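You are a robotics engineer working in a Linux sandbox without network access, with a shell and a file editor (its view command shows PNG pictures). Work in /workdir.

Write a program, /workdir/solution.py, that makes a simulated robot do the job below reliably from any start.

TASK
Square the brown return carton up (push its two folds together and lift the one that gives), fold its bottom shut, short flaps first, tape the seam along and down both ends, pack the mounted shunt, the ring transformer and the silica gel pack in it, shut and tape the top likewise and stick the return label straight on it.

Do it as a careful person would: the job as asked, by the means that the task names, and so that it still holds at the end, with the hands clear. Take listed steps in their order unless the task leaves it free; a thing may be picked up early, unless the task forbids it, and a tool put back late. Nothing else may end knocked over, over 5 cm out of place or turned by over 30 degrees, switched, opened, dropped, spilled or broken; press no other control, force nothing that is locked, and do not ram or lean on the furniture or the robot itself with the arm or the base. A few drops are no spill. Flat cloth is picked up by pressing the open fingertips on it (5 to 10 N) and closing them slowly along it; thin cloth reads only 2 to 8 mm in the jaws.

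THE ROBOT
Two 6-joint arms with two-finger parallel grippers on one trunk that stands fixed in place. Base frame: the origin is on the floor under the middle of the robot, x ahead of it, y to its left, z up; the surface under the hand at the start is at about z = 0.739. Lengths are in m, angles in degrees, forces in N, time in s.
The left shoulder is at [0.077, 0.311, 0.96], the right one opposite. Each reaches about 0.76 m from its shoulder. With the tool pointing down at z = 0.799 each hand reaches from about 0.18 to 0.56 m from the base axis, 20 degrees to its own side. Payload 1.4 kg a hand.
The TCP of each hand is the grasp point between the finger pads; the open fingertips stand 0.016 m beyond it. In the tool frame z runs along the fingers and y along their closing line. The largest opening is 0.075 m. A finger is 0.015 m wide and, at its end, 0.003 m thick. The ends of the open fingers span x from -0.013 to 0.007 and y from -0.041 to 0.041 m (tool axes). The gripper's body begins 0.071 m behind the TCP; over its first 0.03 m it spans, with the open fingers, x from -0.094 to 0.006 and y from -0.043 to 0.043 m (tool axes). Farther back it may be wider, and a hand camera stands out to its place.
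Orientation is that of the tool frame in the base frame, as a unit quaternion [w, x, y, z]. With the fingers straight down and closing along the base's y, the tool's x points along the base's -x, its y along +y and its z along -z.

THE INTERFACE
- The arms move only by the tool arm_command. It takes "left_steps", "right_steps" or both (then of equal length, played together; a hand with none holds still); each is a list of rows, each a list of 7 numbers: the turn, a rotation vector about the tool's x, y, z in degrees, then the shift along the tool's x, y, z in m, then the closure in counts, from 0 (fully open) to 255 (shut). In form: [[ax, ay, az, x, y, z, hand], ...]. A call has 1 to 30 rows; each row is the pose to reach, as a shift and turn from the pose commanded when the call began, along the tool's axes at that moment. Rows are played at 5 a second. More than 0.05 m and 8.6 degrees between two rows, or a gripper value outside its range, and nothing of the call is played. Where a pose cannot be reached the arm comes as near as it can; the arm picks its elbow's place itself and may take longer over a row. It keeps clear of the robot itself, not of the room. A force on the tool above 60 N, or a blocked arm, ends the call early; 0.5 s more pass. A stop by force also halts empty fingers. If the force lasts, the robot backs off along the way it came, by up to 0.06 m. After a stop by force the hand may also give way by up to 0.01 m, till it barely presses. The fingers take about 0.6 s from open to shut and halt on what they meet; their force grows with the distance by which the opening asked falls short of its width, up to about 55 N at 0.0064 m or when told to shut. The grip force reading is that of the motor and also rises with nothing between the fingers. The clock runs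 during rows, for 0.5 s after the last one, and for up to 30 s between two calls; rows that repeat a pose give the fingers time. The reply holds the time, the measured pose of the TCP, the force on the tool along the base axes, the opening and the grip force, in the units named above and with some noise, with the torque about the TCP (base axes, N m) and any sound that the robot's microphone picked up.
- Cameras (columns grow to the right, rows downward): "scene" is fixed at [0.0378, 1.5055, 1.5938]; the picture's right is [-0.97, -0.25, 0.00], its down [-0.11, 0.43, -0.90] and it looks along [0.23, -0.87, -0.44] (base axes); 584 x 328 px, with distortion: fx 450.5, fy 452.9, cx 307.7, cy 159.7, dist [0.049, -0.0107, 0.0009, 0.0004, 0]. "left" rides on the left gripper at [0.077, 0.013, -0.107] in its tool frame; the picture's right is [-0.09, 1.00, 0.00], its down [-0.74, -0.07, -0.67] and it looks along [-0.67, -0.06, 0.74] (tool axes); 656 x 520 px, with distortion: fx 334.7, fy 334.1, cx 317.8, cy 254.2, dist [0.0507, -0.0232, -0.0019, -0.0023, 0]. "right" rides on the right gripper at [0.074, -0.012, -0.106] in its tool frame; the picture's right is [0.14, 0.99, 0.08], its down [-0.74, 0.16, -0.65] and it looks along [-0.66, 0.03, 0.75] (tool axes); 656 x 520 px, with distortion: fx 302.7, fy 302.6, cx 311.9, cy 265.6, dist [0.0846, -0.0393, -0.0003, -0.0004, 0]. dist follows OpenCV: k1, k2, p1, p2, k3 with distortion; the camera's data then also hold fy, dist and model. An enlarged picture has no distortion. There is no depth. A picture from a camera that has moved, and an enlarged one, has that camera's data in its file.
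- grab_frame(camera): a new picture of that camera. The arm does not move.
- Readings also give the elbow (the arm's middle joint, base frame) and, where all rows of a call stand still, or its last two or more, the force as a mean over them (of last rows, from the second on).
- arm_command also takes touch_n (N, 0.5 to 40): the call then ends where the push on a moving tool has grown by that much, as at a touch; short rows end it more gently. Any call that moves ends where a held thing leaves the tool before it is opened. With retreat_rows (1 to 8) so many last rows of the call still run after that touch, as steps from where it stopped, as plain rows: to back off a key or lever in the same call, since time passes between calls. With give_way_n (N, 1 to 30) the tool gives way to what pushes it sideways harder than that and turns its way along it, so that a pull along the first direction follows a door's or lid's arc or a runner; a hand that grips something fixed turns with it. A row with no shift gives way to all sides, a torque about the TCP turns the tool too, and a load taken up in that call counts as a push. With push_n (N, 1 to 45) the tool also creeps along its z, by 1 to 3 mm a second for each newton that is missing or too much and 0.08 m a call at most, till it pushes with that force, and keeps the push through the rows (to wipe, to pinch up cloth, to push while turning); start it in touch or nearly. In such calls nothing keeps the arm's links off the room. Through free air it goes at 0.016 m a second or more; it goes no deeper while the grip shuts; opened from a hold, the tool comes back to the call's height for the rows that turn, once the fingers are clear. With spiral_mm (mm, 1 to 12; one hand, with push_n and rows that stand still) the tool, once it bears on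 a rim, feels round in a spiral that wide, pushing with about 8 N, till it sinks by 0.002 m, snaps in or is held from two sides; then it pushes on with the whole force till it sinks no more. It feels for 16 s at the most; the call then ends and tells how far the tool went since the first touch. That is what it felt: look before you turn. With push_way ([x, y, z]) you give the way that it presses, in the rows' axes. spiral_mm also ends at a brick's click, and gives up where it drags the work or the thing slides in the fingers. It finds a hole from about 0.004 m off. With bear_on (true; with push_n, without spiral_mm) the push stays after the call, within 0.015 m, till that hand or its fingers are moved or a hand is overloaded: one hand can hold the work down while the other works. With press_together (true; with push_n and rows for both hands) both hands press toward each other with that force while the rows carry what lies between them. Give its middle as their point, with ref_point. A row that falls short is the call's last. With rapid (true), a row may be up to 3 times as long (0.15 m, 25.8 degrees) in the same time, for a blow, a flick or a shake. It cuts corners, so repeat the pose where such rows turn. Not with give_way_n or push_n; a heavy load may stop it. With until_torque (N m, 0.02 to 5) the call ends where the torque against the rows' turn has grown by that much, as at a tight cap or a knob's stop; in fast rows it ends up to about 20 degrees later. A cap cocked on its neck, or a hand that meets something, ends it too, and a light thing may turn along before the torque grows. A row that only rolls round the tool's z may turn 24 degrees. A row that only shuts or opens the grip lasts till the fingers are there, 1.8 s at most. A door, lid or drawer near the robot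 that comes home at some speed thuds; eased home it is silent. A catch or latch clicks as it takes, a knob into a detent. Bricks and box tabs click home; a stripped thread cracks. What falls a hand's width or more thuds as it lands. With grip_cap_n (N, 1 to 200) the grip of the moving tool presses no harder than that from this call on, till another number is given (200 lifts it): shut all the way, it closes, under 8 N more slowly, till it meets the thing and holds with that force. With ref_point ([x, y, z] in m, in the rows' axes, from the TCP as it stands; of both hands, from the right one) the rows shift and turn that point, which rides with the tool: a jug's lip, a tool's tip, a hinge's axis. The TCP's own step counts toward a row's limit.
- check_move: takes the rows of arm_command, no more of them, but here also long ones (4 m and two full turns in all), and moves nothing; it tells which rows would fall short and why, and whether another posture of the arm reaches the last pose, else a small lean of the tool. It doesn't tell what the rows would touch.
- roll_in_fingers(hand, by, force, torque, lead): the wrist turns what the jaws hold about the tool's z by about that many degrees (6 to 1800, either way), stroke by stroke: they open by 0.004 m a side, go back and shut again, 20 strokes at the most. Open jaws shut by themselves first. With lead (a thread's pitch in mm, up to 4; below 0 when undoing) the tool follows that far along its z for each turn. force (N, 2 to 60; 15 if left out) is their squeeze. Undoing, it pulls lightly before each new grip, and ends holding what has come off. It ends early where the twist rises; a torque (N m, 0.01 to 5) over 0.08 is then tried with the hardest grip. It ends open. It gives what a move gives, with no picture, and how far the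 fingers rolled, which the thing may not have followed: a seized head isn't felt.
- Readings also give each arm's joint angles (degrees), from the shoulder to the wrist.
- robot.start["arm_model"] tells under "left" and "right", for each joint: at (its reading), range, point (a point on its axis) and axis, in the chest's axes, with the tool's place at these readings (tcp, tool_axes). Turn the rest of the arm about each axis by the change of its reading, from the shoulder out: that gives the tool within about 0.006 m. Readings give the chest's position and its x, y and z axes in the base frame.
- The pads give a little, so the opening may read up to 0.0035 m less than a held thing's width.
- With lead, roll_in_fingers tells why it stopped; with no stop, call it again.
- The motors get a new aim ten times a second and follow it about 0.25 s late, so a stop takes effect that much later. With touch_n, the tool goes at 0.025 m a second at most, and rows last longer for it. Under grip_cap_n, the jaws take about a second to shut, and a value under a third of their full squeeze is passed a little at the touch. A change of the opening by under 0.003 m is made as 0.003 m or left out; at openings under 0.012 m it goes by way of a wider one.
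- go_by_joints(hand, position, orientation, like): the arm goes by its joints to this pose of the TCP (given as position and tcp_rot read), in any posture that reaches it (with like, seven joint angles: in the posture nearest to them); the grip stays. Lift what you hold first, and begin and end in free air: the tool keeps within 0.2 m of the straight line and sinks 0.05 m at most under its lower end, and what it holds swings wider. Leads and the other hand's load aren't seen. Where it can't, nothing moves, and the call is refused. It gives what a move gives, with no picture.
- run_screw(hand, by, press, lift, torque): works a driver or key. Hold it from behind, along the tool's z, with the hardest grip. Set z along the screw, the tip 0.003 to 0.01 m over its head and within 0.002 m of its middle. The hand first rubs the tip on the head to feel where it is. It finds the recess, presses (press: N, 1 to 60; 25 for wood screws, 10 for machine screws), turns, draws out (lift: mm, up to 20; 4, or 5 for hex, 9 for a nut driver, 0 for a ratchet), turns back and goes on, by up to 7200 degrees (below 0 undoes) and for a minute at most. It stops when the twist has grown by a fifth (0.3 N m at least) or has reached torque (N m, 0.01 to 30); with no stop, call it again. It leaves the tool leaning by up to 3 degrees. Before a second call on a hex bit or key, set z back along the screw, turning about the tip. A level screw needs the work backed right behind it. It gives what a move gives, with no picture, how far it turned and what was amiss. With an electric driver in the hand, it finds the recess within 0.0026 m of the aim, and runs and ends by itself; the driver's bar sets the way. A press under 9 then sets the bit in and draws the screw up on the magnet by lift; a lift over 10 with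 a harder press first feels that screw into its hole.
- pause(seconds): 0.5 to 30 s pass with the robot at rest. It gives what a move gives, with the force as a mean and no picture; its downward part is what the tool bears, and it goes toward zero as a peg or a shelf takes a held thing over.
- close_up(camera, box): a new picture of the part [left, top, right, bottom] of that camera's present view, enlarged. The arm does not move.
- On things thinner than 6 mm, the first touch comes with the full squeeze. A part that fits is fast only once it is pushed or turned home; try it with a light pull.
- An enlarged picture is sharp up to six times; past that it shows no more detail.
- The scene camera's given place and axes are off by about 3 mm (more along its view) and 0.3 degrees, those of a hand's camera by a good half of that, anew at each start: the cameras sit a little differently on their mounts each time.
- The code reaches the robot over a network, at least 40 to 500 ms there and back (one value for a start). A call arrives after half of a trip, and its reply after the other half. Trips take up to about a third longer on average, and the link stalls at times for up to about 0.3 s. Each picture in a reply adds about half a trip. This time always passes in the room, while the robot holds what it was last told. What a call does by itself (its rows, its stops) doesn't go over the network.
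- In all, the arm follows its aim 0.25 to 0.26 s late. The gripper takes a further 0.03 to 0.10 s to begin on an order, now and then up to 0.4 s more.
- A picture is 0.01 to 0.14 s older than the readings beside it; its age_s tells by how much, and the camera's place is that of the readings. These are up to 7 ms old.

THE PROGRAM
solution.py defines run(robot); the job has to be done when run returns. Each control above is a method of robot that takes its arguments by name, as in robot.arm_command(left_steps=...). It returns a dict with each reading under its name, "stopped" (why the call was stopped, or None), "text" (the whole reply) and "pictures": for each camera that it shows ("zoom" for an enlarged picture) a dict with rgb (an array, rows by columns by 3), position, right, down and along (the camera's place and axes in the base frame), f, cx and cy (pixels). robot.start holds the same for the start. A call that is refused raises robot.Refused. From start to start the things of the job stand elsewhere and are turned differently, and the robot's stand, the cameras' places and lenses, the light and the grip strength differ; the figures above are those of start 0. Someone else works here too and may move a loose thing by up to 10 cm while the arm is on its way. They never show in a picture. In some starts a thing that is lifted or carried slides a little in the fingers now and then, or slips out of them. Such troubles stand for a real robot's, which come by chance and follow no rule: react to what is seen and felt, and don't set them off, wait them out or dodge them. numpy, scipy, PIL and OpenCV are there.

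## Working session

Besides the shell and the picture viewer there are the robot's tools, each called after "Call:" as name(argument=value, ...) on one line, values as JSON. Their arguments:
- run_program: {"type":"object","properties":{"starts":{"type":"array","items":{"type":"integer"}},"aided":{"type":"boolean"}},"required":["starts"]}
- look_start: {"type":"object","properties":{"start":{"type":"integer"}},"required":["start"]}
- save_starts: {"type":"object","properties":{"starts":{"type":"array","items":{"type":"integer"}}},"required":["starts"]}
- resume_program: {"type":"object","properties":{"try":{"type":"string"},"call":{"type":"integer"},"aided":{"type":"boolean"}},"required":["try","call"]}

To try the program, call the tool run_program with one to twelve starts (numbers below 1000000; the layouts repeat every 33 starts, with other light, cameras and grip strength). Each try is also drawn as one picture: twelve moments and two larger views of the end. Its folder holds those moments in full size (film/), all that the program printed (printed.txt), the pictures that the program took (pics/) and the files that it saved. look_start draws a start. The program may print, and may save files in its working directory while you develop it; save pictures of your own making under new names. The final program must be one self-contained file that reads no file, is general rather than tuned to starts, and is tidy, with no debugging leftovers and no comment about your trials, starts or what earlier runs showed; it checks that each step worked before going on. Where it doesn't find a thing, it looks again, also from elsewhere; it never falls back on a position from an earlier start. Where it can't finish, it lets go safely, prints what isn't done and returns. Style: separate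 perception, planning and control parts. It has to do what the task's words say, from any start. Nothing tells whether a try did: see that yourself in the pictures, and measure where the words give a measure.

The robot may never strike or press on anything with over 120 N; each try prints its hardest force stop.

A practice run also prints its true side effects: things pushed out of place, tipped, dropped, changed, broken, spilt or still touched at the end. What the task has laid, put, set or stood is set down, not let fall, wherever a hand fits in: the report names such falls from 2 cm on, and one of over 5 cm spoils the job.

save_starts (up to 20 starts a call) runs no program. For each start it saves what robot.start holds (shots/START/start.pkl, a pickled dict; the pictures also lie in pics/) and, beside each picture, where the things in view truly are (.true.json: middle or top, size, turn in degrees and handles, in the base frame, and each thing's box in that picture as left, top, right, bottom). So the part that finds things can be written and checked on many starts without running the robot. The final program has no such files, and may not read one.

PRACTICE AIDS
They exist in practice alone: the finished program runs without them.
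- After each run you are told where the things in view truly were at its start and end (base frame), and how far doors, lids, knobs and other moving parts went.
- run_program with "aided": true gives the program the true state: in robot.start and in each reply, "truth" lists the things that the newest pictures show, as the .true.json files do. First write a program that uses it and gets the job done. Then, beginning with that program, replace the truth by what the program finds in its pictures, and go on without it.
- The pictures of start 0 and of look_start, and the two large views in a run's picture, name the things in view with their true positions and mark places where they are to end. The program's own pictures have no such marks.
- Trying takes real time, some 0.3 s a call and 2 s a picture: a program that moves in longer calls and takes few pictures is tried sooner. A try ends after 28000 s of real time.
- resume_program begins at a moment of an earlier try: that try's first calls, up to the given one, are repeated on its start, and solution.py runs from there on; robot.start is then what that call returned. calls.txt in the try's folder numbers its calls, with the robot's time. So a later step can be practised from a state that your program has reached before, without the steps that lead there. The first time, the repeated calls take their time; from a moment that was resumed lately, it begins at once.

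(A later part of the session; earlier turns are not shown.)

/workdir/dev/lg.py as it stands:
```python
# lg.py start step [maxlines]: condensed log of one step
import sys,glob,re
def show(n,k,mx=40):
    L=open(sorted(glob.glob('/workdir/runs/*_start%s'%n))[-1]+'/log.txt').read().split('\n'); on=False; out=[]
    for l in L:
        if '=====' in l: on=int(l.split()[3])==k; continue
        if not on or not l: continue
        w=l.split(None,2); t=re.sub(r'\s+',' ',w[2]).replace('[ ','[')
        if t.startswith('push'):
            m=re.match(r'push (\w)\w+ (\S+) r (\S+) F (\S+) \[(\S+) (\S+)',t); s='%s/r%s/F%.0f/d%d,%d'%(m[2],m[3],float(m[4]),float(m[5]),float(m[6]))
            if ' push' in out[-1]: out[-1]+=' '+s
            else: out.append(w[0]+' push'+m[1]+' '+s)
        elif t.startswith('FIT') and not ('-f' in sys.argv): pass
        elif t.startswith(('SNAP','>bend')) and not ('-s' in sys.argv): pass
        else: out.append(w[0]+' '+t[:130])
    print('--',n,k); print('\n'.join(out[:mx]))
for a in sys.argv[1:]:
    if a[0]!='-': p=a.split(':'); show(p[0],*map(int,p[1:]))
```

Call:
run_program(starts=[292,293,294,295,296,297,298,299,300,301,302,290], aided=true)

```text
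start 292: the program ran to its end; ended at 2167 s after 883 calls; force stops 0; side effects: none; picture: runs/087_start292/film.png
truly, at the start (base frame, m): brown return carton middle [0.458, 0.25, 0.733], turned -81.0 degrees; mounted shunt middle [0.659, 0.234, 0.746], turned 40.0 degrees; brown return carton inside top [0.409, 0.242, 0.81], turned -81.0 degrees; ring transformer middle [0.398, 0.591, 0.75], turned 90.0 degrees; silica gel pack middle [0.351, 0.421, 0.746], turned 126.0 degrees; return label middle [0.642, -0.242, 0.807], turned -81.0 degrees; brown return carton left bottom flap middle [0.363, 0.27, 0.74], turned to 0.0 degrees (shut 90.0, open 0.0); brown return carton back bottom flap middle [0.389, 0.087, 0.742], turned to 0.0 degrees (shut 90.0, open 0.0); brown return carton right bottom flap middle [0.398, 0.053, 0.736], turned to -0.0 degrees (shut 90.0, open 0.0); brown return carton left wall middle [0.452, 0.285, 0.74], turned to 2.0 degrees (shut 90.0, open 0.0); brown return carton front bottom flap middle [0.365, 0.235, 0.733], turned to 0.0 degrees (shut 90.0, open 0.0); brown return carton left top flap middle [0.541, 0.299, 0.74], turned to 0.0 degrees (shut 90.0, open 0.0); brown return carton back wall middle [0.481, 0.102, 0.742], turned to 178.0 degrees (shut 90.0, open 0.0); brown return carton front top flap middle [0.55, 0.265, 0.733], turned to 0.0 degrees (shut 90.0, open 0.0); red tape gun middle [0.527, -0.103, 0.761], turned 8.0 degrees; brown return carton back top flap middle [0.574, 0.116, 0.742], turned to 0.0 degrees (shut 90.0, open 0.0)
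truly, at the end (base frame, m): brown return carton middle [0.487, 0.217, 0.789], turned -30.0 degrees; brown return carton inside top [0.449, 0.15, 0.739], turned -30.0 degrees; return label middle [0.438, 0.13, 0.847], turned -121.0 degrees; brown return carton left top flap middle [0.388, 0.186, 0.84], turned to 90.9 degrees (shut 90.0, open 0.0); brown return carton left wall middle [0.354, 0.204, 0.789], turned to 87.8 degrees (shut 90.0, open 0.0); brown return carton front top flap middle [0.468, 0.184, 0.844], turned to 90.3 degrees (shut 90.0, open 0.0); brown return carton back top flap middle [0.435, 0.114, 0.845], turned to 90.2 degrees (shut 90.0, open 0.0); brown return carton left bottom flap middle [0.388, 0.186, 0.737], turned to 89.7 degrees (shut 90.0, open 0.0); brown return carton front bottom flap middle [0.468, 0.184, 0.733], turned to 90.0 degrees (shut 90.0, open 0.0); brown return carton right top flap middle [0.515, 0.111, 0.841], turned to 89.9 degrees (shut 90.0, open 0.0); brown return carton back wall middle [0.416, 0.081, 0.789], turned to 92.2 degrees (shut 90.0, open 0.0); brown return carton back bottom flap middle [0.435, 0.114, 0.733], turned to 90.0 degrees (shut 90.0, open 0.0)
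truly, parts that move: brown return carton left bottom flap turns from 90 (shut) to 0 (open) degrees: 0 at the start, 0 to 152.9 on the way, 89.7 at the end; brown return carton back bottom flap turns from 90 (shut) to 0 (open) degrees: 0 at the start, -4.3 to 90.4 on the way, 90 at the end; brown return carton right bottom flap turns from 90 (shut) to 0 (open) degrees: -0 at the start, -0.4 to 156.5 on the way, 89.7 at the end; brown return carton left wall turns from 90 (shut) to 0 (open) degrees: 2 at the start, 2 to 135 on the way, 87.8 at the end; brown return carton front bottom flap turns from 90 (shut) to 0 (open) degrees: 0 at the start, -2.8 to 90.4 on the way, 90 at the end; brown return carton left top flap turns from 90 (shut) to 0 (open) degrees: 0 at the start, -3.8 to 153.4 on the way, 90.9 at the end; brown return carton back wall turns from 90 (shut) to 0 (open) degrees: 178 at the start, 45 to 178 on the way, 92.2 at the end; brown return carton front top flap turns from 90 (shut) to 0 (open) degrees: 0 at the start, -7.1 to 90.4 on the way, 90.3 at the end
DONE
real 2287 cpu 143

start 293: the program ran to its end; ended at 1990 s after 847 calls; force stops 0; side effects: none; picture: runs/087_start293/film.png
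truly, at the start (base frame, m): brown return carton middle [0.337, 0.128, 0.742], turned -64.0 degrees; mounted shunt middle [0.399, 0.391, 0.756], turned 96.0 degrees; brown return carton inside top [0.292, 0.107, 0.818], turned -64.0 degrees; ring transformer middle [0.516, 0.264, 0.759], turned 133.0 degrees; silica gel pack middle [0.442, 0.492, 0.755], turned 173.0 degrees; return label middle [0.641, -0.363, 0.815], turned -107.0 degrees; brown return carton back bottom flap middle [0.318, -0.048, 0.751], turned to 0.0 degrees (shut 90.0, open 0.0); brown return carton left wall middle [0.322, 0.16, 0.748], turned to 2.0 degrees (shut 90.0, open 0.0); brown return carton left top flap middle [0.403, 0.199, 0.748], turned to 0.0 degrees (shut 90.0, open 0.0); brown return carton back wall middle [0.402, -0.007, 0.751], turned to 178.0 degrees (shut 90.0, open 0.0); brown return carton front bottom flap middle [0.252, 0.087, 0.742], turned to 0.0 degrees (shut 90.0, open 0.0); brown return carton left bottom flap middle [0.241, 0.121, 0.748], turned to 0.0 degrees (shut 90.0, open 0.0); brown return carton front top flap middle [0.422, 0.169, 0.742], turned to 0.0 degrees (shut 90.0, open 0.0); brown return carton back top flap middle [0.487, 0.034, 0.751], turned to 0.0 degrees (shut 90.0, open 0.0); red tape gun middle [0.54, -0.171, 0.769], turned -5.0 degrees
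truly, at the end (base frame, m): brown return carton middle [0.502, 0.123, 0.797], turned -27.0 degrees; return label middle [0.452, 0.03, 0.855], turned -118.0 degrees; brown return carton left top flap middle [0.405, 0.088, 0.845], turned to 96.3 degrees (shut 90.0, open 0.0); brown return carton left wall middle [0.371, 0.104, 0.797], turned to 87.5 degrees (shut 90.0, open 0.0); brown return carton front top flap middle [0.485, 0.089, 0.853], turned to 90.4 degrees (shut 90.0, open 0.0); brown return carton back top flap middle [0.455, 0.017, 0.853], turned to 90.2 degrees (shut 90.0, open 0.0); red tape gun middle [0.54, -0.171, 0.769], turned -5.0 degrees
truly, parts that move: brown return carton back bottom flap turns from 90 (shut) to 0 (open) degrees: 0 at the start, -4.8 to 90.4 on the way, 90 at the end; brown return carton left wall turns from 90 (shut) to 0 (open) degrees: 2 at the start, 2 to 135 on the way, 87.5 at the end; brown return carton left top flap turns from 90 (shut) to 0 (open) degrees: 0 at the start, -4.6 to 162.3 on the way, 96.3 at the end; brown return carton back wall turns from 90 (shut) to 0 (open) degrees: 178 at the start, 45 to 178 on the way, 92.5 at the end; brown return carton front bottom flap turns from 90 (shut) to 0 (open) degrees: 0 at the start, -2.8 to 90.5 on the way, 90 at the end; brown return carton left bottom flap turns from 90 (shut) to 0 (open) degrees: 0 at the start, 0 to 161.2 on the way, 89.7 at the end; brown return carton front top flap turns from 90 (shut) to 0 (open) degrees: 0 at the start, -6 to 90.5 on the way, 90.4 at the end; brown return carton back top flap turns from 90 (shut) to 0 (open) degrees: 0 at the start, -7.7 to 90.4 on the way, 90.2 at the end
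The silica gel pack was set down in the carton, but is not seen clearly there.
DONE
real 2232 cpu 144

start 294: the program ran to its end; ended at 2181 s after 933 calls; force stops 0; side effects: none; picture: runs/087_start294/film.png
truly, at the start (base frame, m): brown return carton middle [0.405, 0.128, 0.743], turned -91.0 degrees; mounted shunt middle [0.519, 0.299, 0.757], turned -19.0 degrees; brown return carton inside top [0.355, 0.129, 0.82], turned -91.0 degrees; ring transformer middle [0.303, 0.291, 0.759], turned -113.0 degrees; silica gel pack middle [0.621, 0.395, 0.755], turned 84.0 degrees; return label middle [0.628, -0.374, 0.817], turned -86.0 degrees; brown return carton back bottom flap middle [0.309, -0.021, 0.752], turned to 0.0 degrees (shut 90.0, open 0.0); brown return carton back wall middle [0.403, -0.022, 0.752], turned to 178.0 degrees (shut 90.0, open 0.0); brown return carton front bottom flap middle [0.311, 0.129, 0.743], turned to 0.0 degrees (shut 90.0, open 0.0); brown return carton left bottom flap middle [0.316, 0.164, 0.75], turned to 0.0 degrees (shut 90.0, open 0.0); brown return carton left wall middle [0.406, 0.163, 0.75], turned to 2.0 degrees (shut 90.0, open 0.0); brown return carton back top flap middle [0.497, -0.023, 0.752], turned to 0.0 degrees (shut 90.0, open 0.0); brown return carton front top flap middle [0.499, 0.127, 0.743], turned to 0.0 degrees (shut 90.0, open 0.0); brown return carton left top flap middle [0.496, 0.162, 0.75], turned to 0.0 degrees (shut 90.0, open 0.0); red tape gun middle [0.408, -0.283, 0.771], turned 18.0 degrees
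truly, at the end (base frame, m): brown return carton middle [0.412, -0.11, 0.799], turned 152.0 degrees; return label middle [0.434, -0.059, 0.856], turned -119.0 degrees; red tape gun middle [0.406, -0.287, 0.771], turned 17.0 degrees; brown return carton front top flap middle [0.43, -0.076, 0.854], turned to 90.4 degrees (shut 90.0, open 0.0); brown return carton left top flap middle [0.512, -0.077, 0.848], turned to 93.6 degrees (shut 90.0, open 0.0); brown return carton right top flap middle [0.383, -0.006, 0.849], turned to 92.6 degrees (shut 90.0, open 0.0); brown return carton right wall middle [0.349, 0.012, 0.799], turned to 89.2 degrees (shut 90.0, open 0.0); brown return carton front bottom flap middle [0.43, -0.076, 0.743], turned to 90.0 degrees (shut 90.0, open 0.0)
truly, parts that move: brown return carton back bottom flap turns from 90 (shut) to 0 (open) degrees: 0 at the start, -3.9 to 90.4 on the way, 90 at the end; brown return carton back wall turns from 90 (shut) to 0 (open) degrees: 178 at the start, 45 to 178 on the way, 90.8 at the end; brown return carton front bottom flap turns from 90 (shut) to 0 (open) degrees: 0 at the start, -2.8 to 90.3 on the way, 90 at the end; brown return carton left bottom flap turns from 90 (shut) to 0 (open) degrees: 0 at the start, 0 to 127 on the way, 89.7 at the end; brown return carton left wall turns from 90 (shut) to 0 (open) degrees: 2 at the start, 2 to 135 on the way, 89.2 at the end; brown return carton back top flap turns from 90 (shut) to 0 (open) degrees: 0 at the start, -7 to 90.5 on the way, 90.4 at the end; brown return carton front top flap turns from 90 (shut) to 0 (open) degrees: 0 at the start, -7.5 to 90.5 on the way, 90.4 at the end; brown return carton left top flap turns from 90 (shut) to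 0 (open) degrees: 0 at the start, -4 to 156.9 on the way, 93.6 at the end
Trouble while trying to fold the long bottom flaps: the long flaps do not stay folded.
DONE
real 2362 cpu 173

start 295: the program ran to its end; ended at 2346 s after 894 calls; force stops 0; side effects: none; picture: runs/087_start295/film.png
truly, at the start (base frame, m): brown return carton middle [0.514, 0.135, 0.742], turned -72.0 degrees; mounted shunt middle [0.544, 0.424, 0.757], turned -143.0 degrees; brown return carton inside top [0.467, 0.12, 0.819], turned -72.0 degrees; ring transformer middle [0.38, 0.368, 0.757], turned 31.0 degrees; silica gel pack middle [0.672, 0.479, 0.754], turned 23.0 degrees; return label middle [0.765, -0.398, 0.816], turned -56.0 degrees; brown return carton left bottom flap middle [0.418, 0.14, 0.749], turned to 0.0 degrees (shut 90.0, open 0.0); brown return carton back bottom flap middle [0.472, -0.037, 0.751], turned to 0.0 degrees (shut 90.0, open 0.0); brown return carton front bottom flap middle [0.425, 0.106, 0.742], turned to 0.0 degrees (shut 90.0, open 0.0); brown return carton right bottom flap middle [0.487, -0.069, 0.745], turned to -0.0 degrees (shut 90.0, open 0.0); brown return carton left wall middle [0.503, 0.169, 0.749], turned to 2.0 degrees (shut 90.0, open 0.0); brown return carton left top flap middle [0.588, 0.197, 0.749], turned to 0.0 degrees (shut 90.0, open 0.0); brown return carton back wall middle [0.561, -0.007, 0.751], turned to 178.0 degrees (shut 90.0, open 0.0); brown return carton front top flap middle [0.603, 0.165, 0.742], turned to 0.0 degrees (shut 90.0, open 0.0); red tape gun middle [0.566, -0.232, 0.769], turned 38.0 degrees; brown return carton back top flap middle [0.65, 0.023, 0.751], turned to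 0.0 degrees (shut 90.0, open 0.0)
truly, at the end (base frame, m): brown return carton middle [0.428, -0.049, 0.798], turned 151.0 degrees; return label middle [0.446, -0.016, 0.855], turned 60.0 degrees; brown return carton right top flap middle [0.4, 0.057, 0.85], turned to 90.2 degrees (shut 90.0, open 0.0); brown return carton right wall middle [0.366, 0.074, 0.798], turned to 87.4 degrees (shut 90.0, open 0.0); brown return carton back top flap middle [0.479, 0.055, 0.854], turned to 90.0 degrees (shut 90.0, open 0.0); brown return carton back wall middle [0.498, 0.088, 0.798], turned to 92.6 degrees (shut 90.0, open 0.0); brown return carton front top flap middle [0.447, -0.016, 0.853], turned to 90.3 degrees (shut 90.0, open 0.0); red tape gun middle [0.569, -0.233, 0.769], turned 37.0 degrees
truly, parts that move: brown return carton left bottom flap turns from 90 (shut) to 0 (open) degrees: 0 at the start, 0 to 161.8 on the way, 89.7 at the end; brown return carton back bottom flap turns from 90 (shut) to 0 (open) degrees: 0 at the start, -5 to 90.4 on the way, 90 at the end; brown return carton front bottom flap turns from 90 (shut) to 0 (open) degrees: 0 at the start, -2.8 to 90.5 on the way, 90 at the end; brown return carton right bottom flap turns from 90 (shut) to 0 (open) degrees: -0 at the start, -0.4 to 153.7 on the way, 89.7 at the end; brown return carton left wall turns from 90 (shut) to 0 (open) degrees: 2 at the start, 2 to 135 on the way, 87.4 at the end; brown return carton left top flap turns from 90 (shut) to 0 (open) degrees: 0 at the start, -4.2 to 160.1 on the way, 95.8 at the end; brown return carton back wall turns from 90 (shut) to 0 (open) degrees: 178 at the start, 45 to 178 on the way, 92.6 at the end; brown return carton front top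 flap turns from 90 (shut) to 0 (open) degrees: 0 at the start, -6.8 to 90.5 on the way, 90.3 at the end
Trouble while trying to pack the silica gel pack: a move was stopped: stopped in row 15 (left hand): the held thing left the tool; the commanded pose is now the measured one.
DONE
real 2474 cpu 158

start 296: the program ran to its end; ended at 1993 s after 866 calls; force stops 0; side effects: none; picture: runs/087_start296/film.png
truly, at the start (base frame, m): brown return carton middle [0.474, -0.024, 0.74], turned -98.0 degrees; mounted shunt middle [0.485, 0.333, 0.754], turned -71.0 degrees; brown return carton inside top [0.425, -0.017, 0.816], turned -98.0 degrees; ring transformer middle [0.33, 0.116, 0.757], turned 143.0 degrees; silica gel pack middle [0.575, 0.346, 0.751], turned -117.0 degrees; return label middle [0.405, -0.554, 0.813], turned -69.0 degrees; brown return carton left bottom flap middle [0.39, 0.024, 0.746], turned to 0.0 degrees (shut 90.0, open 0.0); brown return carton back bottom flap middle [0.36, -0.159, 0.749], turned to 0.0 degrees (shut 90.0, open 0.0); brown return carton front bottom flap middle [0.381, -0.01, 0.74], turned to 0.0 degrees (shut 90.0, open 0.0); brown return carton back wall middle [0.453, -0.172, 0.749], turned to 178.0 degrees (shut 90.0, open 0.0); brown return carton left wall middle [0.479, 0.011, 0.746], turned to 2.0 degrees (shut 90.0, open 0.0); red tape gun middle [0.404, -0.358, 0.767], turned -2.0 degrees; brown return carton back top flap middle [0.545, -0.186, 0.749], turned to 0.0 degrees (shut 90.0, open 0.0); brown return carton left top flap middle [0.568, -0.002, 0.746], turned to 0.0 degrees (shut 90.0, open 0.0); brown return carton front top flap middle [0.567, -0.037, 0.74], turned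 to 0.0 degrees (shut 90.0, open 0.0)
truly, at the end (base frame, m): brown return carton middle [0.411, -0.102, 0.795], turned 150.0 degrees; mounted shunt middle [0.446, 0.016, 0.761], turned 153.0 degrees; return label middle [0.432, -0.064, 0.853], turned 60.0 degrees; red tape gun middle [0.402, -0.359, 0.767], turned -3.0 degrees; label feeder middle [0.429, -0.545, 0.775], turned -69.0 degrees; brown return carton front top flap middle [0.43, -0.069, 0.851], turned to 90.3 degrees (shut 90.0, open 0.0); brown return carton left top flap middle [0.509, -0.072, 0.846], turned to 91.9 degrees (shut 90.0, open 0.0); brown return carton right top flap middle [0.383, 0.004, 0.842], turned to 97.1 degrees (shut 90.0, open 0.0); brown return carton right wall middle [0.349, 0.022, 0.795], turned to 87.4 degrees (shut 90.0, open 0.0)
truly, parts that move: brown return carton left bottom flap turns from 90 (shut) to 0 (open) degrees: 0 at the start, 0 to 159.9 on the way, 89.7 at the end; brown return carton back bottom flap turns from 90 (shut) to 0 (open) degrees: 0 at the start, -5.1 to 90.4 on the way, 90 at the end; brown return carton front bottom flap turns from 90 (shut) to 0 (open) degrees: 0 at the start, -2.7 to 90.4 on the way, 90 at the end; brown return carton back wall turns from 90 (shut) to 0 (open) degrees: 178 at the start, 45 to 178 on the way, 92.6 at the end; brown return carton left wall turns from 90 (shut) to 0 (open) degrees: 2 at the start, 2 to 135 on the way, 87.4 at the end; brown return carton back top flap turns from 90 (shut) to 0 (open) degrees: 0 at the start, -5.9 to 90.5 on the way, 90.5 at the end; brown return carton left top flap turns from 90 (shut) to 0 (open) degrees: 0 at the start, -4.4 to 153.1 on the way, 91.9 at the end;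 brown return carton front top flap turns from 90 (shut) to 0 (open) degrees: 0 at the start, -7.2 to 90.4 on the way, 90.3 at the end
DONE
real 2191 cpu 145

start 297: the program ran to its end; ended at 2754 s after 1180 calls; force stops 0; side effects: none; picture: runs/087_start297/film.png
truly, at the start (base frame, m): brown return carton middle [0.42, -0.001, 0.74], turned -33.0 degrees; mounted shunt middle [0.651, 0.199, 0.755], turned 91.0 degrees; brown return carton inside top [0.393, -0.042, 0.817], turned -33.0 degrees; ring transformer middle [0.551, 0.141, 0.758], turned -12.0 degrees; silica gel pack middle [0.438, 0.328, 0.753], turned 167.0 degrees; return label middle [0.482, -0.637, 0.814], turned -76.0 degrees; brown return carton left bottom flap middle [0.341, -0.057, 0.747], turned to 0.0 degrees (shut 90.0, open 0.0); brown return carton front bottom flap middle [0.368, -0.079, 0.74], turned to 0.0 degrees (shut 90.0, open 0.0); brown return carton left wall middle [0.391, 0.019, 0.747], turned to 2.0 degrees (shut 90.0, open 0.0); brown return carton back bottom flap middle [0.493, -0.162, 0.75], turned to 0.0 degrees (shut 90.0, open 0.0); brown return carton back wall middle [0.545, -0.083, 0.75], turned to 178.0 degrees (shut 90.0, open 0.0); brown return carton left top flap middle [0.44, 0.094, 0.747], turned to 0.0 degrees (shut 90.0, open 0.0); brown return carton front top flap middle [0.471, 0.078, 0.74], turned to 0.0 degrees (shut 90.0, open 0.0); brown return carton back top flap middle [0.597, -0.005, 0.75], turned to 0.0 degrees (shut 90.0, open 0.0); red tape gun middle [0.46, -0.397, 0.768], turned -5.0 degrees
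truly, at the end (base frame, m): brown return carton middle [0.42, -0.105, 0.796], turned 150.0 degrees; mounted shunt middle [0.582, 0.322, 0.755], turned 91.0 degrees; return label middle [0.446, -0.065, 0.854], turned 59.0 degrees; red tape gun middle [0.457, -0.397, 0.768], turned -5.0 degrees; brown return carton front top flap middle [0.439, -0.072, 0.852], turned to 90.3 degrees (shut 90.0, open 0.0); label feeder middle [0.507, -0.631, 0.776], turned -76.0 degrees; brown return carton left top flap middle [0.518, -0.075, 0.846], turned to 92.5 degrees (shut 90.0, open 0.0); brown return carton right top flap middle [0.391, 0.001, 0.843], turned to 97.2 degrees (shut 90.0, open 0.0); brown return carton right wall middle [0.358, 0.019, 0.796], turned to 87.5 degrees (shut 90.0, open 0.0)
truly, parts that move: brown return carton left bottom flap turns from 90 (shut) to 0 (open) degrees: 0 at the start, 0 to 161.1 on the way, 89.7 at the end; brown return carton front bottom flap turns from 90 (shut) to 0 (open) degrees: 0 at the start, -2.7 to 90.4 on the way, 90 at the end; brown return carton left wall turns from 90 (shut) to 0 (open) degrees: 2 at the start, 2 to 135 on the way, 87.5 at the end; brown return carton back bottom flap turns from 90 (shut) to 0 (open) degrees: 0 at the start, -4.3 to 90.4 on the way, 90 at the end; brown return carton back wall turns from 90 (shut) to 0 (open) degrees: 178 at the start, 45 to 178 on the way, 92.5 at the end; brown return carton left top flap turns from 90 (shut) to 0 (open) degrees: 0 at the start, -2.7 to 152.9 on the way, 92.5 at the end; brown return carton front top flap turns from 90 (shut) to 0 (open) degrees: 0 at the start, -7 to 90.4 on the way, 90.3 at the end; brown return carton back top flap turns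 from 90 (shut) to 0 (open) degrees: 0 at the start, -6.9 to 90.5 on the way, 90.5 at the end
EXPERIMENT: carton is dragged off before taping
Trouble while trying to pack the mounted shunt: the mounted shunt is not in the hand.
Trouble while trying to pack the mounted shunt: the mounted shunt is not in the hand.
Trouble while trying to pack the mounted shunt: the mounted shunt is not in the hand.
Trouble while trying to pack the mounted shunt: the mounted shunt is not in the hand.
Trouble while trying to pack the mounted shunt: the mounted shunt is not in the hand.
Trouble while trying to pack the mounted shunt: the mounted shunt is not in the hand.
Trouble while trying to pack the mounted shunt: the mounted shunt is not in the hand.
Trouble while trying to pack the mounted shunt: the mounted shunt is not in the hand.
Trouble while trying to pack the mounted shunt: the mounted shunt is not in the hand.
Trouble while trying to pack the mounted shunt: the mounted shunt is not in the hand.
FAILED 6 pack the mounted shunt
DONE
real 2858 cpu 257

start 298: the program ran to its end; ended at 1814 s after 820 calls; force stops 0; side effects: none; picture: runs/087_start298/film.png
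truly, at the start (base frame, m): brown return carton middle [0.495, 0.048, 0.751], turned -122.0 degrees; mounted shunt middle [0.495, 0.327, 0.765], turned -120.0 degrees; brown return carton inside top [0.453, 0.074, 0.827], turned -122.0 degrees; ring transformer middle [0.4, 0.363, 0.766], turned 31.0 degrees; silica gel pack middle [0.637, 0.355, 0.762], turned -104.0 degrees; return label middle [0.45, -0.472, 0.824], turned -136.0 degrees; brown return carton back bottom flap middle [0.336, -0.03, 0.76], turned to 0.0 degrees (shut 90.0, open 0.0); brown return carton right bottom flap middle [0.321, -0.062, 0.753], turned to -0.0 degrees (shut 90.0, open 0.0); brown return carton back wall middle [0.416, -0.079, 0.76], turned to 178.0 degrees (shut 90.0, open 0.0); brown return carton left bottom flap middle [0.437, 0.125, 0.757], turned to 0.0 degrees (shut 90.0, open 0.0); brown return carton front bottom flap middle [0.415, 0.098, 0.751], turned to 0.0 degrees (shut 90.0, open 0.0); brown return carton back top flap middle [0.496, -0.129, 0.76], turned to 0.0 degrees (shut 90.0, open 0.0); brown return carton left wall middle [0.513, 0.078, 0.757], turned to 2.0 degrees (shut 90.0, open 0.0); brown return carton front top flap middle [0.575, -0.001, 0.751], turned to 0.0 degrees (shut 90.0, open 0.0); red tape gun middle [0.493, -0.31, 0.778], turned 38.0 degrees; brown return carton left top flap middle [0.59, 0.031, 0.757], turned to 0.0 degrees (shut 90.0, open 0.0)
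truly, at the end (base frame, m): brown return carton middle [0.423, -0.116, 0.806], turned 151.0 degrees; return label middle [0.445, -0.073, 0.864], turned -119.0 degrees; label feeder middle [0.468, -0.491, 0.786], turned -136.0 degrees; red tape gun middle [0.474, -0.291, 0.778], turned 55.0 degrees; brown return carton front top flap middle [0.441, -0.083, 0.862], turned to 90.3 degrees (shut 90.0, open 0.0); brown return carton left top flap middle [0.521, -0.084, 0.855], turned to 94.5 degrees (shut 90.0, open 0.0); brown return carton right top flap middle [0.393, -0.01, 0.858], turned to 90.0 degrees (shut 90.0, open 0.0); brown return carton front bottom flap middle [0.441, -0.083, 0.751], turned to 90.0 degrees (shut 90.0, open 0.0); brown return carton right wall middle [0.359, 0.007, 0.806], turned to 87.4 degrees (shut 90.0, open 0.0); brown return carton back top flap middle [0.472, -0.012, 0.862], turned to 90.3 degrees (shut 90.0, open 0.0)
truly, parts that move: brown return carton back bottom flap turns from 90 (shut) to 0 (open) degrees: 0 at the start, -5.1 to 90.4 on the way, 90 at the end; brown return carton right bottom flap turns from 90 (shut) to 0 (open) degrees: -0 at the start, -0 to 153.6 on the way, 89.7 at the end; brown return carton back wall turns from 90 (shut) to 0 (open) degrees: 178 at the start, 45 to 178 on the way, 92.6 at the end; brown return carton left bottom flap turns from 90 (shut) to 0 (open) degrees: 0 at the start, 0 to 162.2 on the way, 89.7 at the end; brown return carton front bottom flap turns from 90 (shut) to 0 (open) degrees: 0 at the start, -2.9 to 90.5 on the way, 90 at the end; brown return carton back top flap turns from 90 (shut) to 0 (open) degrees: 0 at the start, -6.1 to 90.3 on the way, 90.3 at the end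; brown return carton left wall turns from 90 (shut) to 0 (open) degrees: 2 at the start, 2 to 135 on the way, 87.4 at the end; brown return carton front top flap turns from 90 (shut) to 0 (open) degrees: 0 at the start, -7.4 to 90.4 on the way, 90.3 at the end
DONE
real 2015 cpu 143

start 299: the program ran to its end; ended at 2154 s after 878 calls; force stops 0; side effects: none; picture: runs/087_start299/film.png
truly, at the start (base frame, m): brown return carton middle [0.445, 0.045, 0.744], turned -73.0 degrees; mounted shunt middle [0.462, 0.315, 0.758], turned 64.0 degrees; brown return carton inside top [0.397, 0.031, 0.82], turned -73.0 degrees; ring transformer middle [0.349, 0.304, 0.759], turned 77.0 degrees; silica gel pack middle [0.564, 0.262, 0.755], turned -129.0 degrees; return label middle [0.652, -0.476, 0.817], turned -81.0 degrees; brown return carton back bottom flap middle [0.398, -0.126, 0.753], turned to 0.0 degrees (shut 90.0, open 0.0); brown return carton left bottom flap middle [0.349, 0.053, 0.75], turned to 0.0 degrees (shut 90.0, open 0.0); brown return carton left wall middle [0.435, 0.078, 0.75], turned to 2.0 degrees (shut 90.0, open 0.0); brown return carton front bottom flap middle [0.355, 0.018, 0.744], turned to 0.0 degrees (shut 90.0, open 0.0); brown return carton back wall middle [0.488, -0.099, 0.753], turned to 178.0 degrees (shut 90.0, open 0.0); brown return carton left top flap middle [0.521, 0.104, 0.75], turned to 0.0 degrees (shut 90.0, open 0.0); brown return carton front top flap middle [0.535, 0.071, 0.744], turned to 0.0 degrees (shut 90.0, open 0.0); red tape gun middle [0.479, -0.32, 0.771], turned 48.0 degrees; brown return carton back top flap middle [0.578, -0.072, 0.753], turned to 0.0 degrees (shut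 90.0, open 0.0)
truly, at the end (base frame, m): brown return carton middle [0.426, -0.103, 0.799], turned 151.0 degrees; mounted shunt middle [0.472, 0.015, 0.765], turned -29.0 degrees; return label middle [0.452, -0.05, 0.857], turned -120.0 degrees; red tape gun middle [0.479, -0.323, 0.771], turned 48.0 degrees; brown return carton front top flap middle [0.445, -0.07, 0.855], turned to 90.4 degrees (shut 90.0, open 0.0); brown return carton right top flap middle [0.397, 0.003, 0.85], turned to 91.2 degrees (shut 90.0, open 0.0); brown return carton left top flap middle [0.525, -0.072, 0.847], turned to 95.5 degrees (shut 90.0, open 0.0); brown return carton right wall middle [0.363, 0.02, 0.799], turned to 87.4 degrees (shut 90.0, open 0.0)
truly, parts that move: brown return carton back bottom flap turns from 90 (shut) to 0 (open) degrees: 0 at the start, -5.4 to 90.5 on the way, 90 at the end; brown return carton left bottom flap turns from 90 (shut) to 0 (open) degrees: 0 at the start, 0 to 163.2 on the way, 89.7 at the end; brown return carton left wall turns from 90 (shut) to 0 (open) degrees: 2 at the start, 2 to 135 on the way, 87.4 at the end; brown return carton front bottom flap turns from 90 (shut) to 0 (open) degrees: 0 at the start, -2.8 to 90.5 on the way, 90 at the end; brown return carton back wall turns from 90 (shut) to 0 (open) degrees: 178 at the start, 45 to 178 on the way, 92.6 at the end; brown return carton left top flap turns from 90 (shut) to 0 (open) degrees: 0 at the start, -2.4 to 160 on the way, 95.5 at the end; brown return carton front top flap turns from 90 (shut) to 0 (open) degrees: 0 at the start, -6.9 to 90.4 on the way, 90.4 at the end; brown return carton back top flap turns from 90 (shut) to 0 (open) degrees: 0 at the start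, -6.6 to 90.4 on the way, 90.3 at the end
Trouble while trying to fold the short bottom flaps: the fingers missed the flap.
DONE
real 2356 cpu 143

start 300: the program ran to its end; ended at 2102 s after 957 calls; force stops 0; side effects: none; picture: runs/087_start300/film.png
truly, at the start (base frame, m): brown return carton middle [0.505, 0.269, 0.744], turned -86.0 degrees; mounted shunt middle [0.402, 0.466, 0.758], turned 83.0 degrees; brown return carton inside top [0.456, 0.266, 0.82], turned -86.0 degrees; ring transformer middle [0.269, 0.488, 0.761], turned 110.0 degrees; silica gel pack middle [0.557, 0.468, 0.756], turned 89.0 degrees; return label middle [0.609, -0.329, 0.817], turned -83.0 degrees; brown return carton back bottom flap middle [0.421, 0.114, 0.753], turned to 0.0 degrees (shut 90.0, open 0.0); brown return carton left bottom flap middle [0.413, 0.298, 0.75], turned to 0.0 degrees (shut 90.0, open 0.0); brown return carton front bottom flap middle [0.412, 0.263, 0.744], turned to 0.0 degrees (shut 90.0, open 0.0); brown return carton back wall middle [0.515, 0.12, 0.753], turned to 178.0 degrees (shut 90.0, open 0.0); brown return carton left wall middle [0.503, 0.304, 0.75], turned to 2.0 degrees (shut 90.0, open 0.0); red tape gun middle [0.495, -0.192, 0.771], turned 34.0 degrees; brown return carton left top flap middle [0.593, 0.31, 0.75], turned to 0.0 degrees (shut 90.0, open 0.0); brown return carton back top flap middle [0.609, 0.125, 0.753], turned to 0.0 degrees (shut 90.0, open 0.0)
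truly, at the end (base frame, m): brown return carton middle [0.431, -0.013, 0.799], turned 153.0 degrees; mounted shunt middle [0.477, 0.099, 0.765], turned -26.0 degrees; brown return carton inside top [0.466, 0.055, 0.75], turned 153.0 degrees; return label middle [0.453, 0.034, 0.857], turned -118.0 degrees; brown return carton right top flap middle [0.399, 0.091, 0.848], turned to 94.7 degrees (shut 90.0, open 0.0); brown return carton right wall middle [0.365, 0.108, 0.799], turned to 88.1 degrees (shut 90.0, open 0.0); brown return carton back top flap middle [0.48, 0.092, 0.855], turned to 90.3 degrees (shut 90.0, open 0.0); brown return carton back wall middle [0.497, 0.126, 0.799], turned to 91.9 degrees (shut 90.0, open 0.0); red tape gun middle [0.501, -0.192, 0.771], turned 34.0 degrees; brown return carton right bottom flap middle [0.399, 0.091, 0.747], turned to 89.7 degrees (shut 90.0, open 0.0); brown return carton front top flap middle [0.448, 0.021, 0.855], turned to 90.2 degrees (shut 90.0, open 0.0); label feeder middle [0.635, -0.326, 0.779], turned -83.0 degrees
truly, parts that move: brown return carton back bottom flap turns from 90 (shut) to 0 (open) degrees: 0 at the start, -4.8 to 90.5 on the way, 90 at the end; brown return carton left bottom flap turns from 90 (shut) to 0 (open) degrees: 0 at the start, 0 to 172 on the way, 89.7 at the end; brown return carton front bottom flap turns from 90 (shut) to 0 (open) degrees: 0 at the start, -3 to 90.6 on the way, 90 at the end; brown return carton back wall turns from 90 (shut) to 0 (open) degrees: 178 at the start, 45 to 178 on the way, 91.9 at the end; brown return carton left wall turns from 90 (shut) to 0 (open) degrees: 2 at the start, 2 to 135 on the way, 88.1 at the end; brown return carton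 left top flap turns from 90 (shut) to 0 (open) degrees: 0 at the start, -4.8 to 136.9 on the way, 90 at the end; brown return carton back top flap turns from 90 (shut) to 0 (open) degrees: 0 at the start, -6.5 to 90.4 on the way, 90.3 at the end; brown return carton front top flap turns from 90 (shut) to 0 (open) degrees: 0 at the start, -7.1 to 90.4 on the way, 90.2 at the end
Trouble while trying to pack the mounted shunt: a move was stopped: stopped in row 7 (left hand): the held thing left the tool; the commanded pose is now the measured one.
Trouble while trying to stick the label on: the fingers took more than the label.
DONE
real 2251 cpu 171

start 301: the program ran to its end; ended at 2111 s after 873 calls; force stops 0; side effects: none; picture: runs/087_start301/film.png
truly, at the start (base frame, m): brown return carton middle [0.449, 0.084, 0.747], turned -79.0 degrees; mounted shunt middle [0.529, 0.278, 0.76], turned 79.0 degrees; brown return carton inside top [0.4, 0.074, 0.823], turned -79.0 degrees; ring transformer middle [0.458, 0.356, 0.762], turned 175.0 degrees; silica gel pack middle [0.72, 0.2, 0.759], turned 60.0 degrees; return label middle [0.582, -0.502, 0.82], turned -98.0 degrees; brown return carton left bottom flap middle [0.354, 0.101, 0.753], turned to 0.0 degrees (shut 90.0, open 0.0); brown return carton back bottom flap middle [0.386, -0.082, 0.756], turned to 0.0 degrees (shut 90.0, open 0.0); brown return carton left wall middle [0.442, 0.118, 0.753], turned to 2.0 degrees (shut 90.0, open 0.0); brown return carton front bottom flap middle [0.357, 0.065, 0.747], turned to 0.0 degrees (shut 90.0, open 0.0); brown return carton left top flap middle [0.53, 0.136, 0.753], turned to 0.0 degrees (shut 90.0, open 0.0); brown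 return carton back wall middle [0.478, -0.063, 0.756], turned to 178.0 degrees (shut 90.0, open 0.0); brown return carton front top flap middle [0.541, 0.103, 0.747], turned to 0.0 degrees (shut 90.0, open 0.0); red tape gun middle [0.418, -0.29, 0.774], turned 10.0 degrees; brown return carton back top flap middle [0.57, -0.044, 0.756], turned to 0.0 degrees (shut 90.0, open 0.0)
truly, at the end (base frame, m): brown return carton middle [0.422, -0.118, 0.802], turned 151.0 degrees; return label middle [0.443, -0.073, 0.86], turned -121.0 degrees; red tape gun middle [0.417, -0.293, 0.774], turned 9.0 degrees; brown return carton front top flap middle [0.441, -0.085, 0.858], turned to 90.3 degrees (shut 90.0, open 0.0); brown return carton left top flap middle [0.521, -0.087, 0.851], turned to 94.4 degrees (shut 90.0, open 0.0); brown return carton right top flap middle [0.393, -0.013, 0.85], turned to 95.4 degrees (shut 90.0, open 0.0); label feeder middle [0.608, -0.506, 0.782], turned -98.0 degrees; brown return carton front bottom flap middle [0.441, -0.085, 0.747], turned to 90.0 degrees (shut 90.0, open 0.0); brown return carton right wall middle [0.359, 0.005, 0.802], turned to 87.4 degrees (shut 90.0, open 0.0)
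truly, parts that move: brown return carton left bottom flap turns from 90 (shut) to 0 (open) degrees: 0 at the start, -0.1 to 161.3 on the way, 89.7 at the end; brown return carton back bottom flap turns from 90 (shut) to 0 (open) degrees: 0 at the start, -3.8 to 90.4 on the way, 90 at the end; brown return carton left wall turns from 90 (shut) to 0 (open) degrees: 2 at the start, 2 to 135 on the way, 87.4 at the end; brown return carton front bottom flap turns from 90 (shut) to 0 (open) degrees: 0 at the start, -2.8 to 90.5 on the way, 90 at the end; brown return carton left top flap turns from 90 (shut) to 0 (open) degrees: 0 at the start, -4.4 to 157.8 on the way, 94.4 at the end; brown return carton back wall turns from 90 (shut) to 0 (open) degrees: 178 at the start, 45 to 178 on the way, 92.6 at the end; brown return carton front top flap turns from 90 (shut) to 0 (open) degrees: 0 at the start, -7.6 to 90.4 on the way, 90.3 at the end; brown return carton back top flap turns from 90 (shut) to 0 (open) degrees: 0 at the start, -6.4 to 90.5 on the way, 90.4 at the end
Trouble while trying to tape the bottom: the right arm fell short.
Trouble while trying to tape the bottom: the right arm fell short.
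Trouble while trying to pack the silica gel pack: a pose is out of the left arm's reach.
DONE
real 2220 cpu 161

start 302: the program ran to its end; ended at 2135 s after 973 calls; force stops 0; side effects: none; picture: runs/087_start302/film.png
truly, at the start (base frame, m): brown return carton middle [0.467, 0.126, 0.744], turned -68.0 degrees; mounted shunt middle [0.417, 0.38, 0.757], turned 33.0 degrees; brown return carton inside top [0.421, 0.107, 0.82], turned -68.0 degrees; ring transformer middle [0.569, 0.372, 0.76], turned -101.0 degrees; silica gel pack middle [0.759, 0.108, 0.755], turned 42.0 degrees; return label middle [0.629, -0.458, 0.817], turned -85.0 degrees; brown return carton back bottom flap middle [0.435, -0.048, 0.753], turned to 0.0 degrees (shut 90.0, open 0.0); brown return carton front bottom flap middle [0.38, 0.091, 0.744], turned to 0.0 degrees (shut 90.0, open 0.0); brown return carton right bottom flap middle [0.451, -0.08, 0.746], turned to -0.0 degrees (shut 90.0, open 0.0); brown return carton left bottom flap middle [0.37, 0.125, 0.75], turned to 0.0 degrees (shut 90.0, open 0.0); brown return carton back wall middle [0.522, -0.014, 0.753], turned to 178.0 degrees (shut 90.0, open 0.0); brown return carton right wall middle [0.535, -0.047, 0.746], turned to 2.0 degrees (shut 90.0, open 0.0); brown return carton left wall middle [0.454, 0.158, 0.75], turned to 2.0 degrees (shut 90.0, open 0.0); brown return carton back top flap middle [0.609, 0.021, 0.753], turned to 0.0 degrees (shut 90.0, open 0.0); brown return carton left top flap middle [0.538, 0.191, 0.75], turned to 0.0 degrees (shut 90.0, open 0.0)
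truly, at the end (base frame, m): brown return carton middle [0.458, -0.116, 0.799], turned 157.0 degrees; return label middle [0.483, -0.067, 0.857], turned 67.0 degrees; brown return carton front top flap middle [0.473, -0.08, 0.855], turned to 90.2 degrees (shut 90.0, open 0.0); brown return carton right top flap middle [0.418, -0.014, 0.847], turned to 96.8 degrees (shut 90.0, open 0.0); brown return carton left top flap middle [0.553, -0.074, 0.851], turned to 90.0 degrees (shut 90.0, open 0.0)
truly, parts that move: brown return carton back bottom flap turns from 90 (shut) to 0 (open) degrees: 0 at the start, -5 to 90.4 on the way, 90 at the end; brown return carton front bottom flap turns from 90 (shut) to 0 (open) degrees: 0 at the start, -2.9 to 90.4 on the way, 90 at the end; brown return carton right bottom flap turns from 90 (shut) to 0 (open) degrees: -0 at the start, -0 to 153.7 on the way, 89.7 at the end; brown return carton left bottom flap turns from 90 (shut) to 0 (open) degrees: 0 at the start, 0 to 159.7 on the way, 89.7 at the end; brown return carton back wall turns from 90 (shut) to 0 (open) degrees: 178 at the start, 45 to 178 on the way, 92.2 at the end; brown return carton right wall turns from 90 (shut) to 0 (open) degrees: 2 at the start, 2 to 135 on the way, 87.8 at the end; brown return carton left wall turns from 90 (shut) to 0 (open) degrees: 2 at the start, 2 to 135 on the way, 87.8 at the end; brown return carton back top flap turns from 90 (shut) to 0 (open) degrees: 0 at the start, -6 to 90.4 on the way, 90.3 at the end
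EXPERIMENT: carton is dragged off before taping
DONE
real 2337 cpu 156

start 290: the program ran to its end; ended at 1892 s after 863 calls; force stops 0; side effects: none; picture: runs/087_start290/film.png
truly, at the start (base frame, m): brown return carton middle [0.465, 0.173, 0.732], turned -104.0 degrees; mounted shunt middle [0.493, 0.56, 0.745], turned -152.0 degrees; brown return carton inside top [0.417, 0.185, 0.809], turned -104.0 degrees; ring transformer middle [0.456, 0.351, 0.75], turned 176.0 degrees; silica gel pack middle [0.65, 0.322, 0.744], turned 1.0 degrees; return label middle [0.511, -0.42, 0.806], turned -72.0 degrees; brown return carton left bottom flap middle [0.386, 0.229, 0.739], turned to 0.0 degrees (shut 90.0, open 0.0); brown return carton back bottom flap middle [0.337, 0.051, 0.741], turned to 0.0 degrees (shut 90.0, open 0.0); brown return carton front bottom flap middle [0.374, 0.196, 0.732], turned to 0.0 degrees (shut 90.0, open 0.0); brown return carton back wall middle [0.428, 0.028, 0.741], turned to 178.0 degrees (shut 90.0, open 0.0); brown return carton left wall middle [0.474, 0.207, 0.739], turned to 2.0 degrees (shut 90.0, open 0.0); brown return carton back top flap middle [0.519, 0.005, 0.741], turned to 0.0 degrees (shut 90.0, open 0.0); brown return carton left top flap middle [0.561, 0.185, 0.739], turned to 0.0 degrees (shut 90.0, open 0.0); brown return carton front top flap middle [0.556, 0.15, 0.732], turned to 0.0 degrees (shut 90.0, open 0.0); red tape gun middle [0.552, -0.241, 0.759], turned -5.0 degrees
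truly, at the end (base frame, m): brown return carton middle [0.494, 0.034, 0.788], turned -31.0 degrees; return label middle [0.449, -0.061, 0.845], turned 58.0 degrees; label feeder middle [0.536, -0.412, 0.768], turned -72.0 degrees; brown return carton back wall middle [0.419, -0.1, 0.788], turned to 92.5 degrees (shut 90.0, open 0.0); brown return carton back top flap middle [0.439, -0.068, 0.843], turned to 90.3 degrees (shut 90.0, open 0.0); red tape gun middle [0.548, -0.239, 0.759], turned -5.0 degrees; brown return carton right top flap middle [0.519, -0.073, 0.839], turned to 91.5 degrees (shut 90.0, open 0.0); brown return carton left top flap middle [0.394, 0.007, 0.835], turned to 96.5 degrees (shut 90.0, open 0.0); brown return carton left wall middle [0.361, 0.025, 0.788], turned to 87.5 degrees (shut 90.0, open 0.0)
truly, parts that move: brown return carton left bottom flap turns from 90 (shut) to 0 (open) degrees: 0 at the start, 0 to 158.6 on the way, 89.7 at the end; brown return carton back bottom flap turns from 90 (shut) to 0 (open) degrees: 0 at the start, -5.6 to 90.4 on the way, 90 at the end; brown return carton front bottom flap turns from 90 (shut) to 0 (open) degrees: 0 at the start, -2.7 to 90.4 on the way, 90 at the end; brown return carton back wall turns from 90 (shut) to 0 (open) degrees: 178 at the start, 45 to 178 on the way, 92.5 at the end; brown return carton left wall turns from 90 (shut) to 0 (open) degrees: 2 at the start, 2 to 135 on the way, 87.5 at the end; brown return carton back top flap turns from 90 (shut) to 0 (open) degrees: 0 at the start, -7.8 to 90.4 on the way, 90.3 at the end; brown return carton left top flap turns from 90 (shut) to 0 (open) degrees: 0 at the start, -4.1 to 162.8 on the way, 96.5 at the end; brown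 return carton front top flap turns from 90 (shut) to 0 (open) degrees: 0 at the start, -6 to 90.5 on the way, 90.3 at the end
DONE
real 2130 cpu 138
```

```bash
cd /workdir; cp -r src bak/src087; python3 dev/lg.py 297:6:45; grep -h SLIDE runs/087_*/log.txt | awk '{print $4}' | sort -n | uniq -c | tr '\n' ';'
```

```text
-- 297 6
502 FIND mounted shunt [502] [0.654 0.199] 91 m 0.76 v 1.00 s 1.00 ERR [1. 2.] -0.1
502 >pull mounted shunt
502 PLAN reach the mounted shunt [41. 3. 21.] []
513 FIND mounted shunt [513] [0.653 0.2 ] 91 m 0.77 v 0.91 s 1.01 ERR [1. 2.] -0.3
515 FIND mounted shunt [515] [0.654 0.201] 91 m 0.82 v 1.00 s 1.01 ERR [2. 3.] 0.3
515 pulled False hook False
515 >pull mounted shunt
515 PLAN reach the mounted shunt [20. 6. 29.] []
526 FIND mounted shunt [526] [0.597 0.268] 95 m 0.79 v 1.00 s 1.00 ERR [2. 3.] -0.3
526 pulled True hook True
526 >pull mounted shunt
526 PLAN reach the mounted shunt [44. 8. 29.] []
536 FIND mounted shunt [536] [0.558 0.326] 100 m 0.84 v 1.00 s 1.01 ERR [0. 6.] 0.6
536 pulled True hook True
536 >pick mounted shunt
540 GLANCE mounted shunt [540] [0.558 0.322] 99 m 0.87 v 1.00 s 1.03 ERR [-0. 2.] 0.4
545 FAIL pick the mounted shunt is not in the hand
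545 TROUBLE Trouble while trying to pack the mounted shunt: the mounted shunt is not in the hand.
545 >let_go
553 CARTON [0.425 0.024 0.796] yaw 54 up 1 op 88 fl [90 90 90 90 0 0 0 0]
556 FIND mounted shunt [556] None
558 FIND mounted shunt [558] None
560 FIND mounted shunt [560] None
562 FIND mounted shunt [562] [0.567 0.327] 99 m 0.85 v 1.00 s 1.01 ERR [0. 6.] 0.2
562 PARK mounted shunt [0.362 0.226] 37
562 >pick mounted shunt
565 GLANCE mounted shunt [565] [0.567 0.328] 99 m 0.80 v 1.00 s 1.01 ERR [0. 7.] 0.2
570 FAIL pick the mounted shunt is not in the hand
570 TROUBLE Trouble while trying to pack the mounted shunt: the mounted shunt is not in the hand.
570 >let_go
578 CARTON [0.426 0.028 0.796] yaw 55 up 1 op 89 fl [90 90 90 90 0 0 0 0]
580 FIND mounted shunt [580] None
582 FIND mounted shunt [582] None
584 FIND mounted shunt [584] None
586 FIND mounted shunt [586] [0.568 0.326] 98 m 0.83 v 1.00 s 1.01 ERR [-0. 6.] 0.1
586 PARK mounted shunt [0.362 0.226] 37
586 >pick mounted shunt
589 GLANCE mounted shunt [589] [0.57 0.326] 97 m 0.73 v 1.00 s 1.00 ERR [1. 5.] -1.3
594 FAIL pick the mounted shunt is not in the hand
594 TROUBLE Trouble while trying to pack the mounted shunt: the mounted shunt is not in the hand.
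594 >let_go
602 CARTON [0.426 0.025 0.796] yaw 54 up 1 op 88 fl [90 90 90 90 0 0 0 0]
604 FIND mounted shunt [604] None
606 FIND mounted shunt [606] None
608 FIND mounted shunt [608] None
      1 -20;      1 -16;      2 -13;      1 -10;      1 -8;      1 -6;      1 -4;      4 -3;     10 -2;     27 -1;     19 0;     11 1;      5 2;      8 3;      3 4;      1 5;
```

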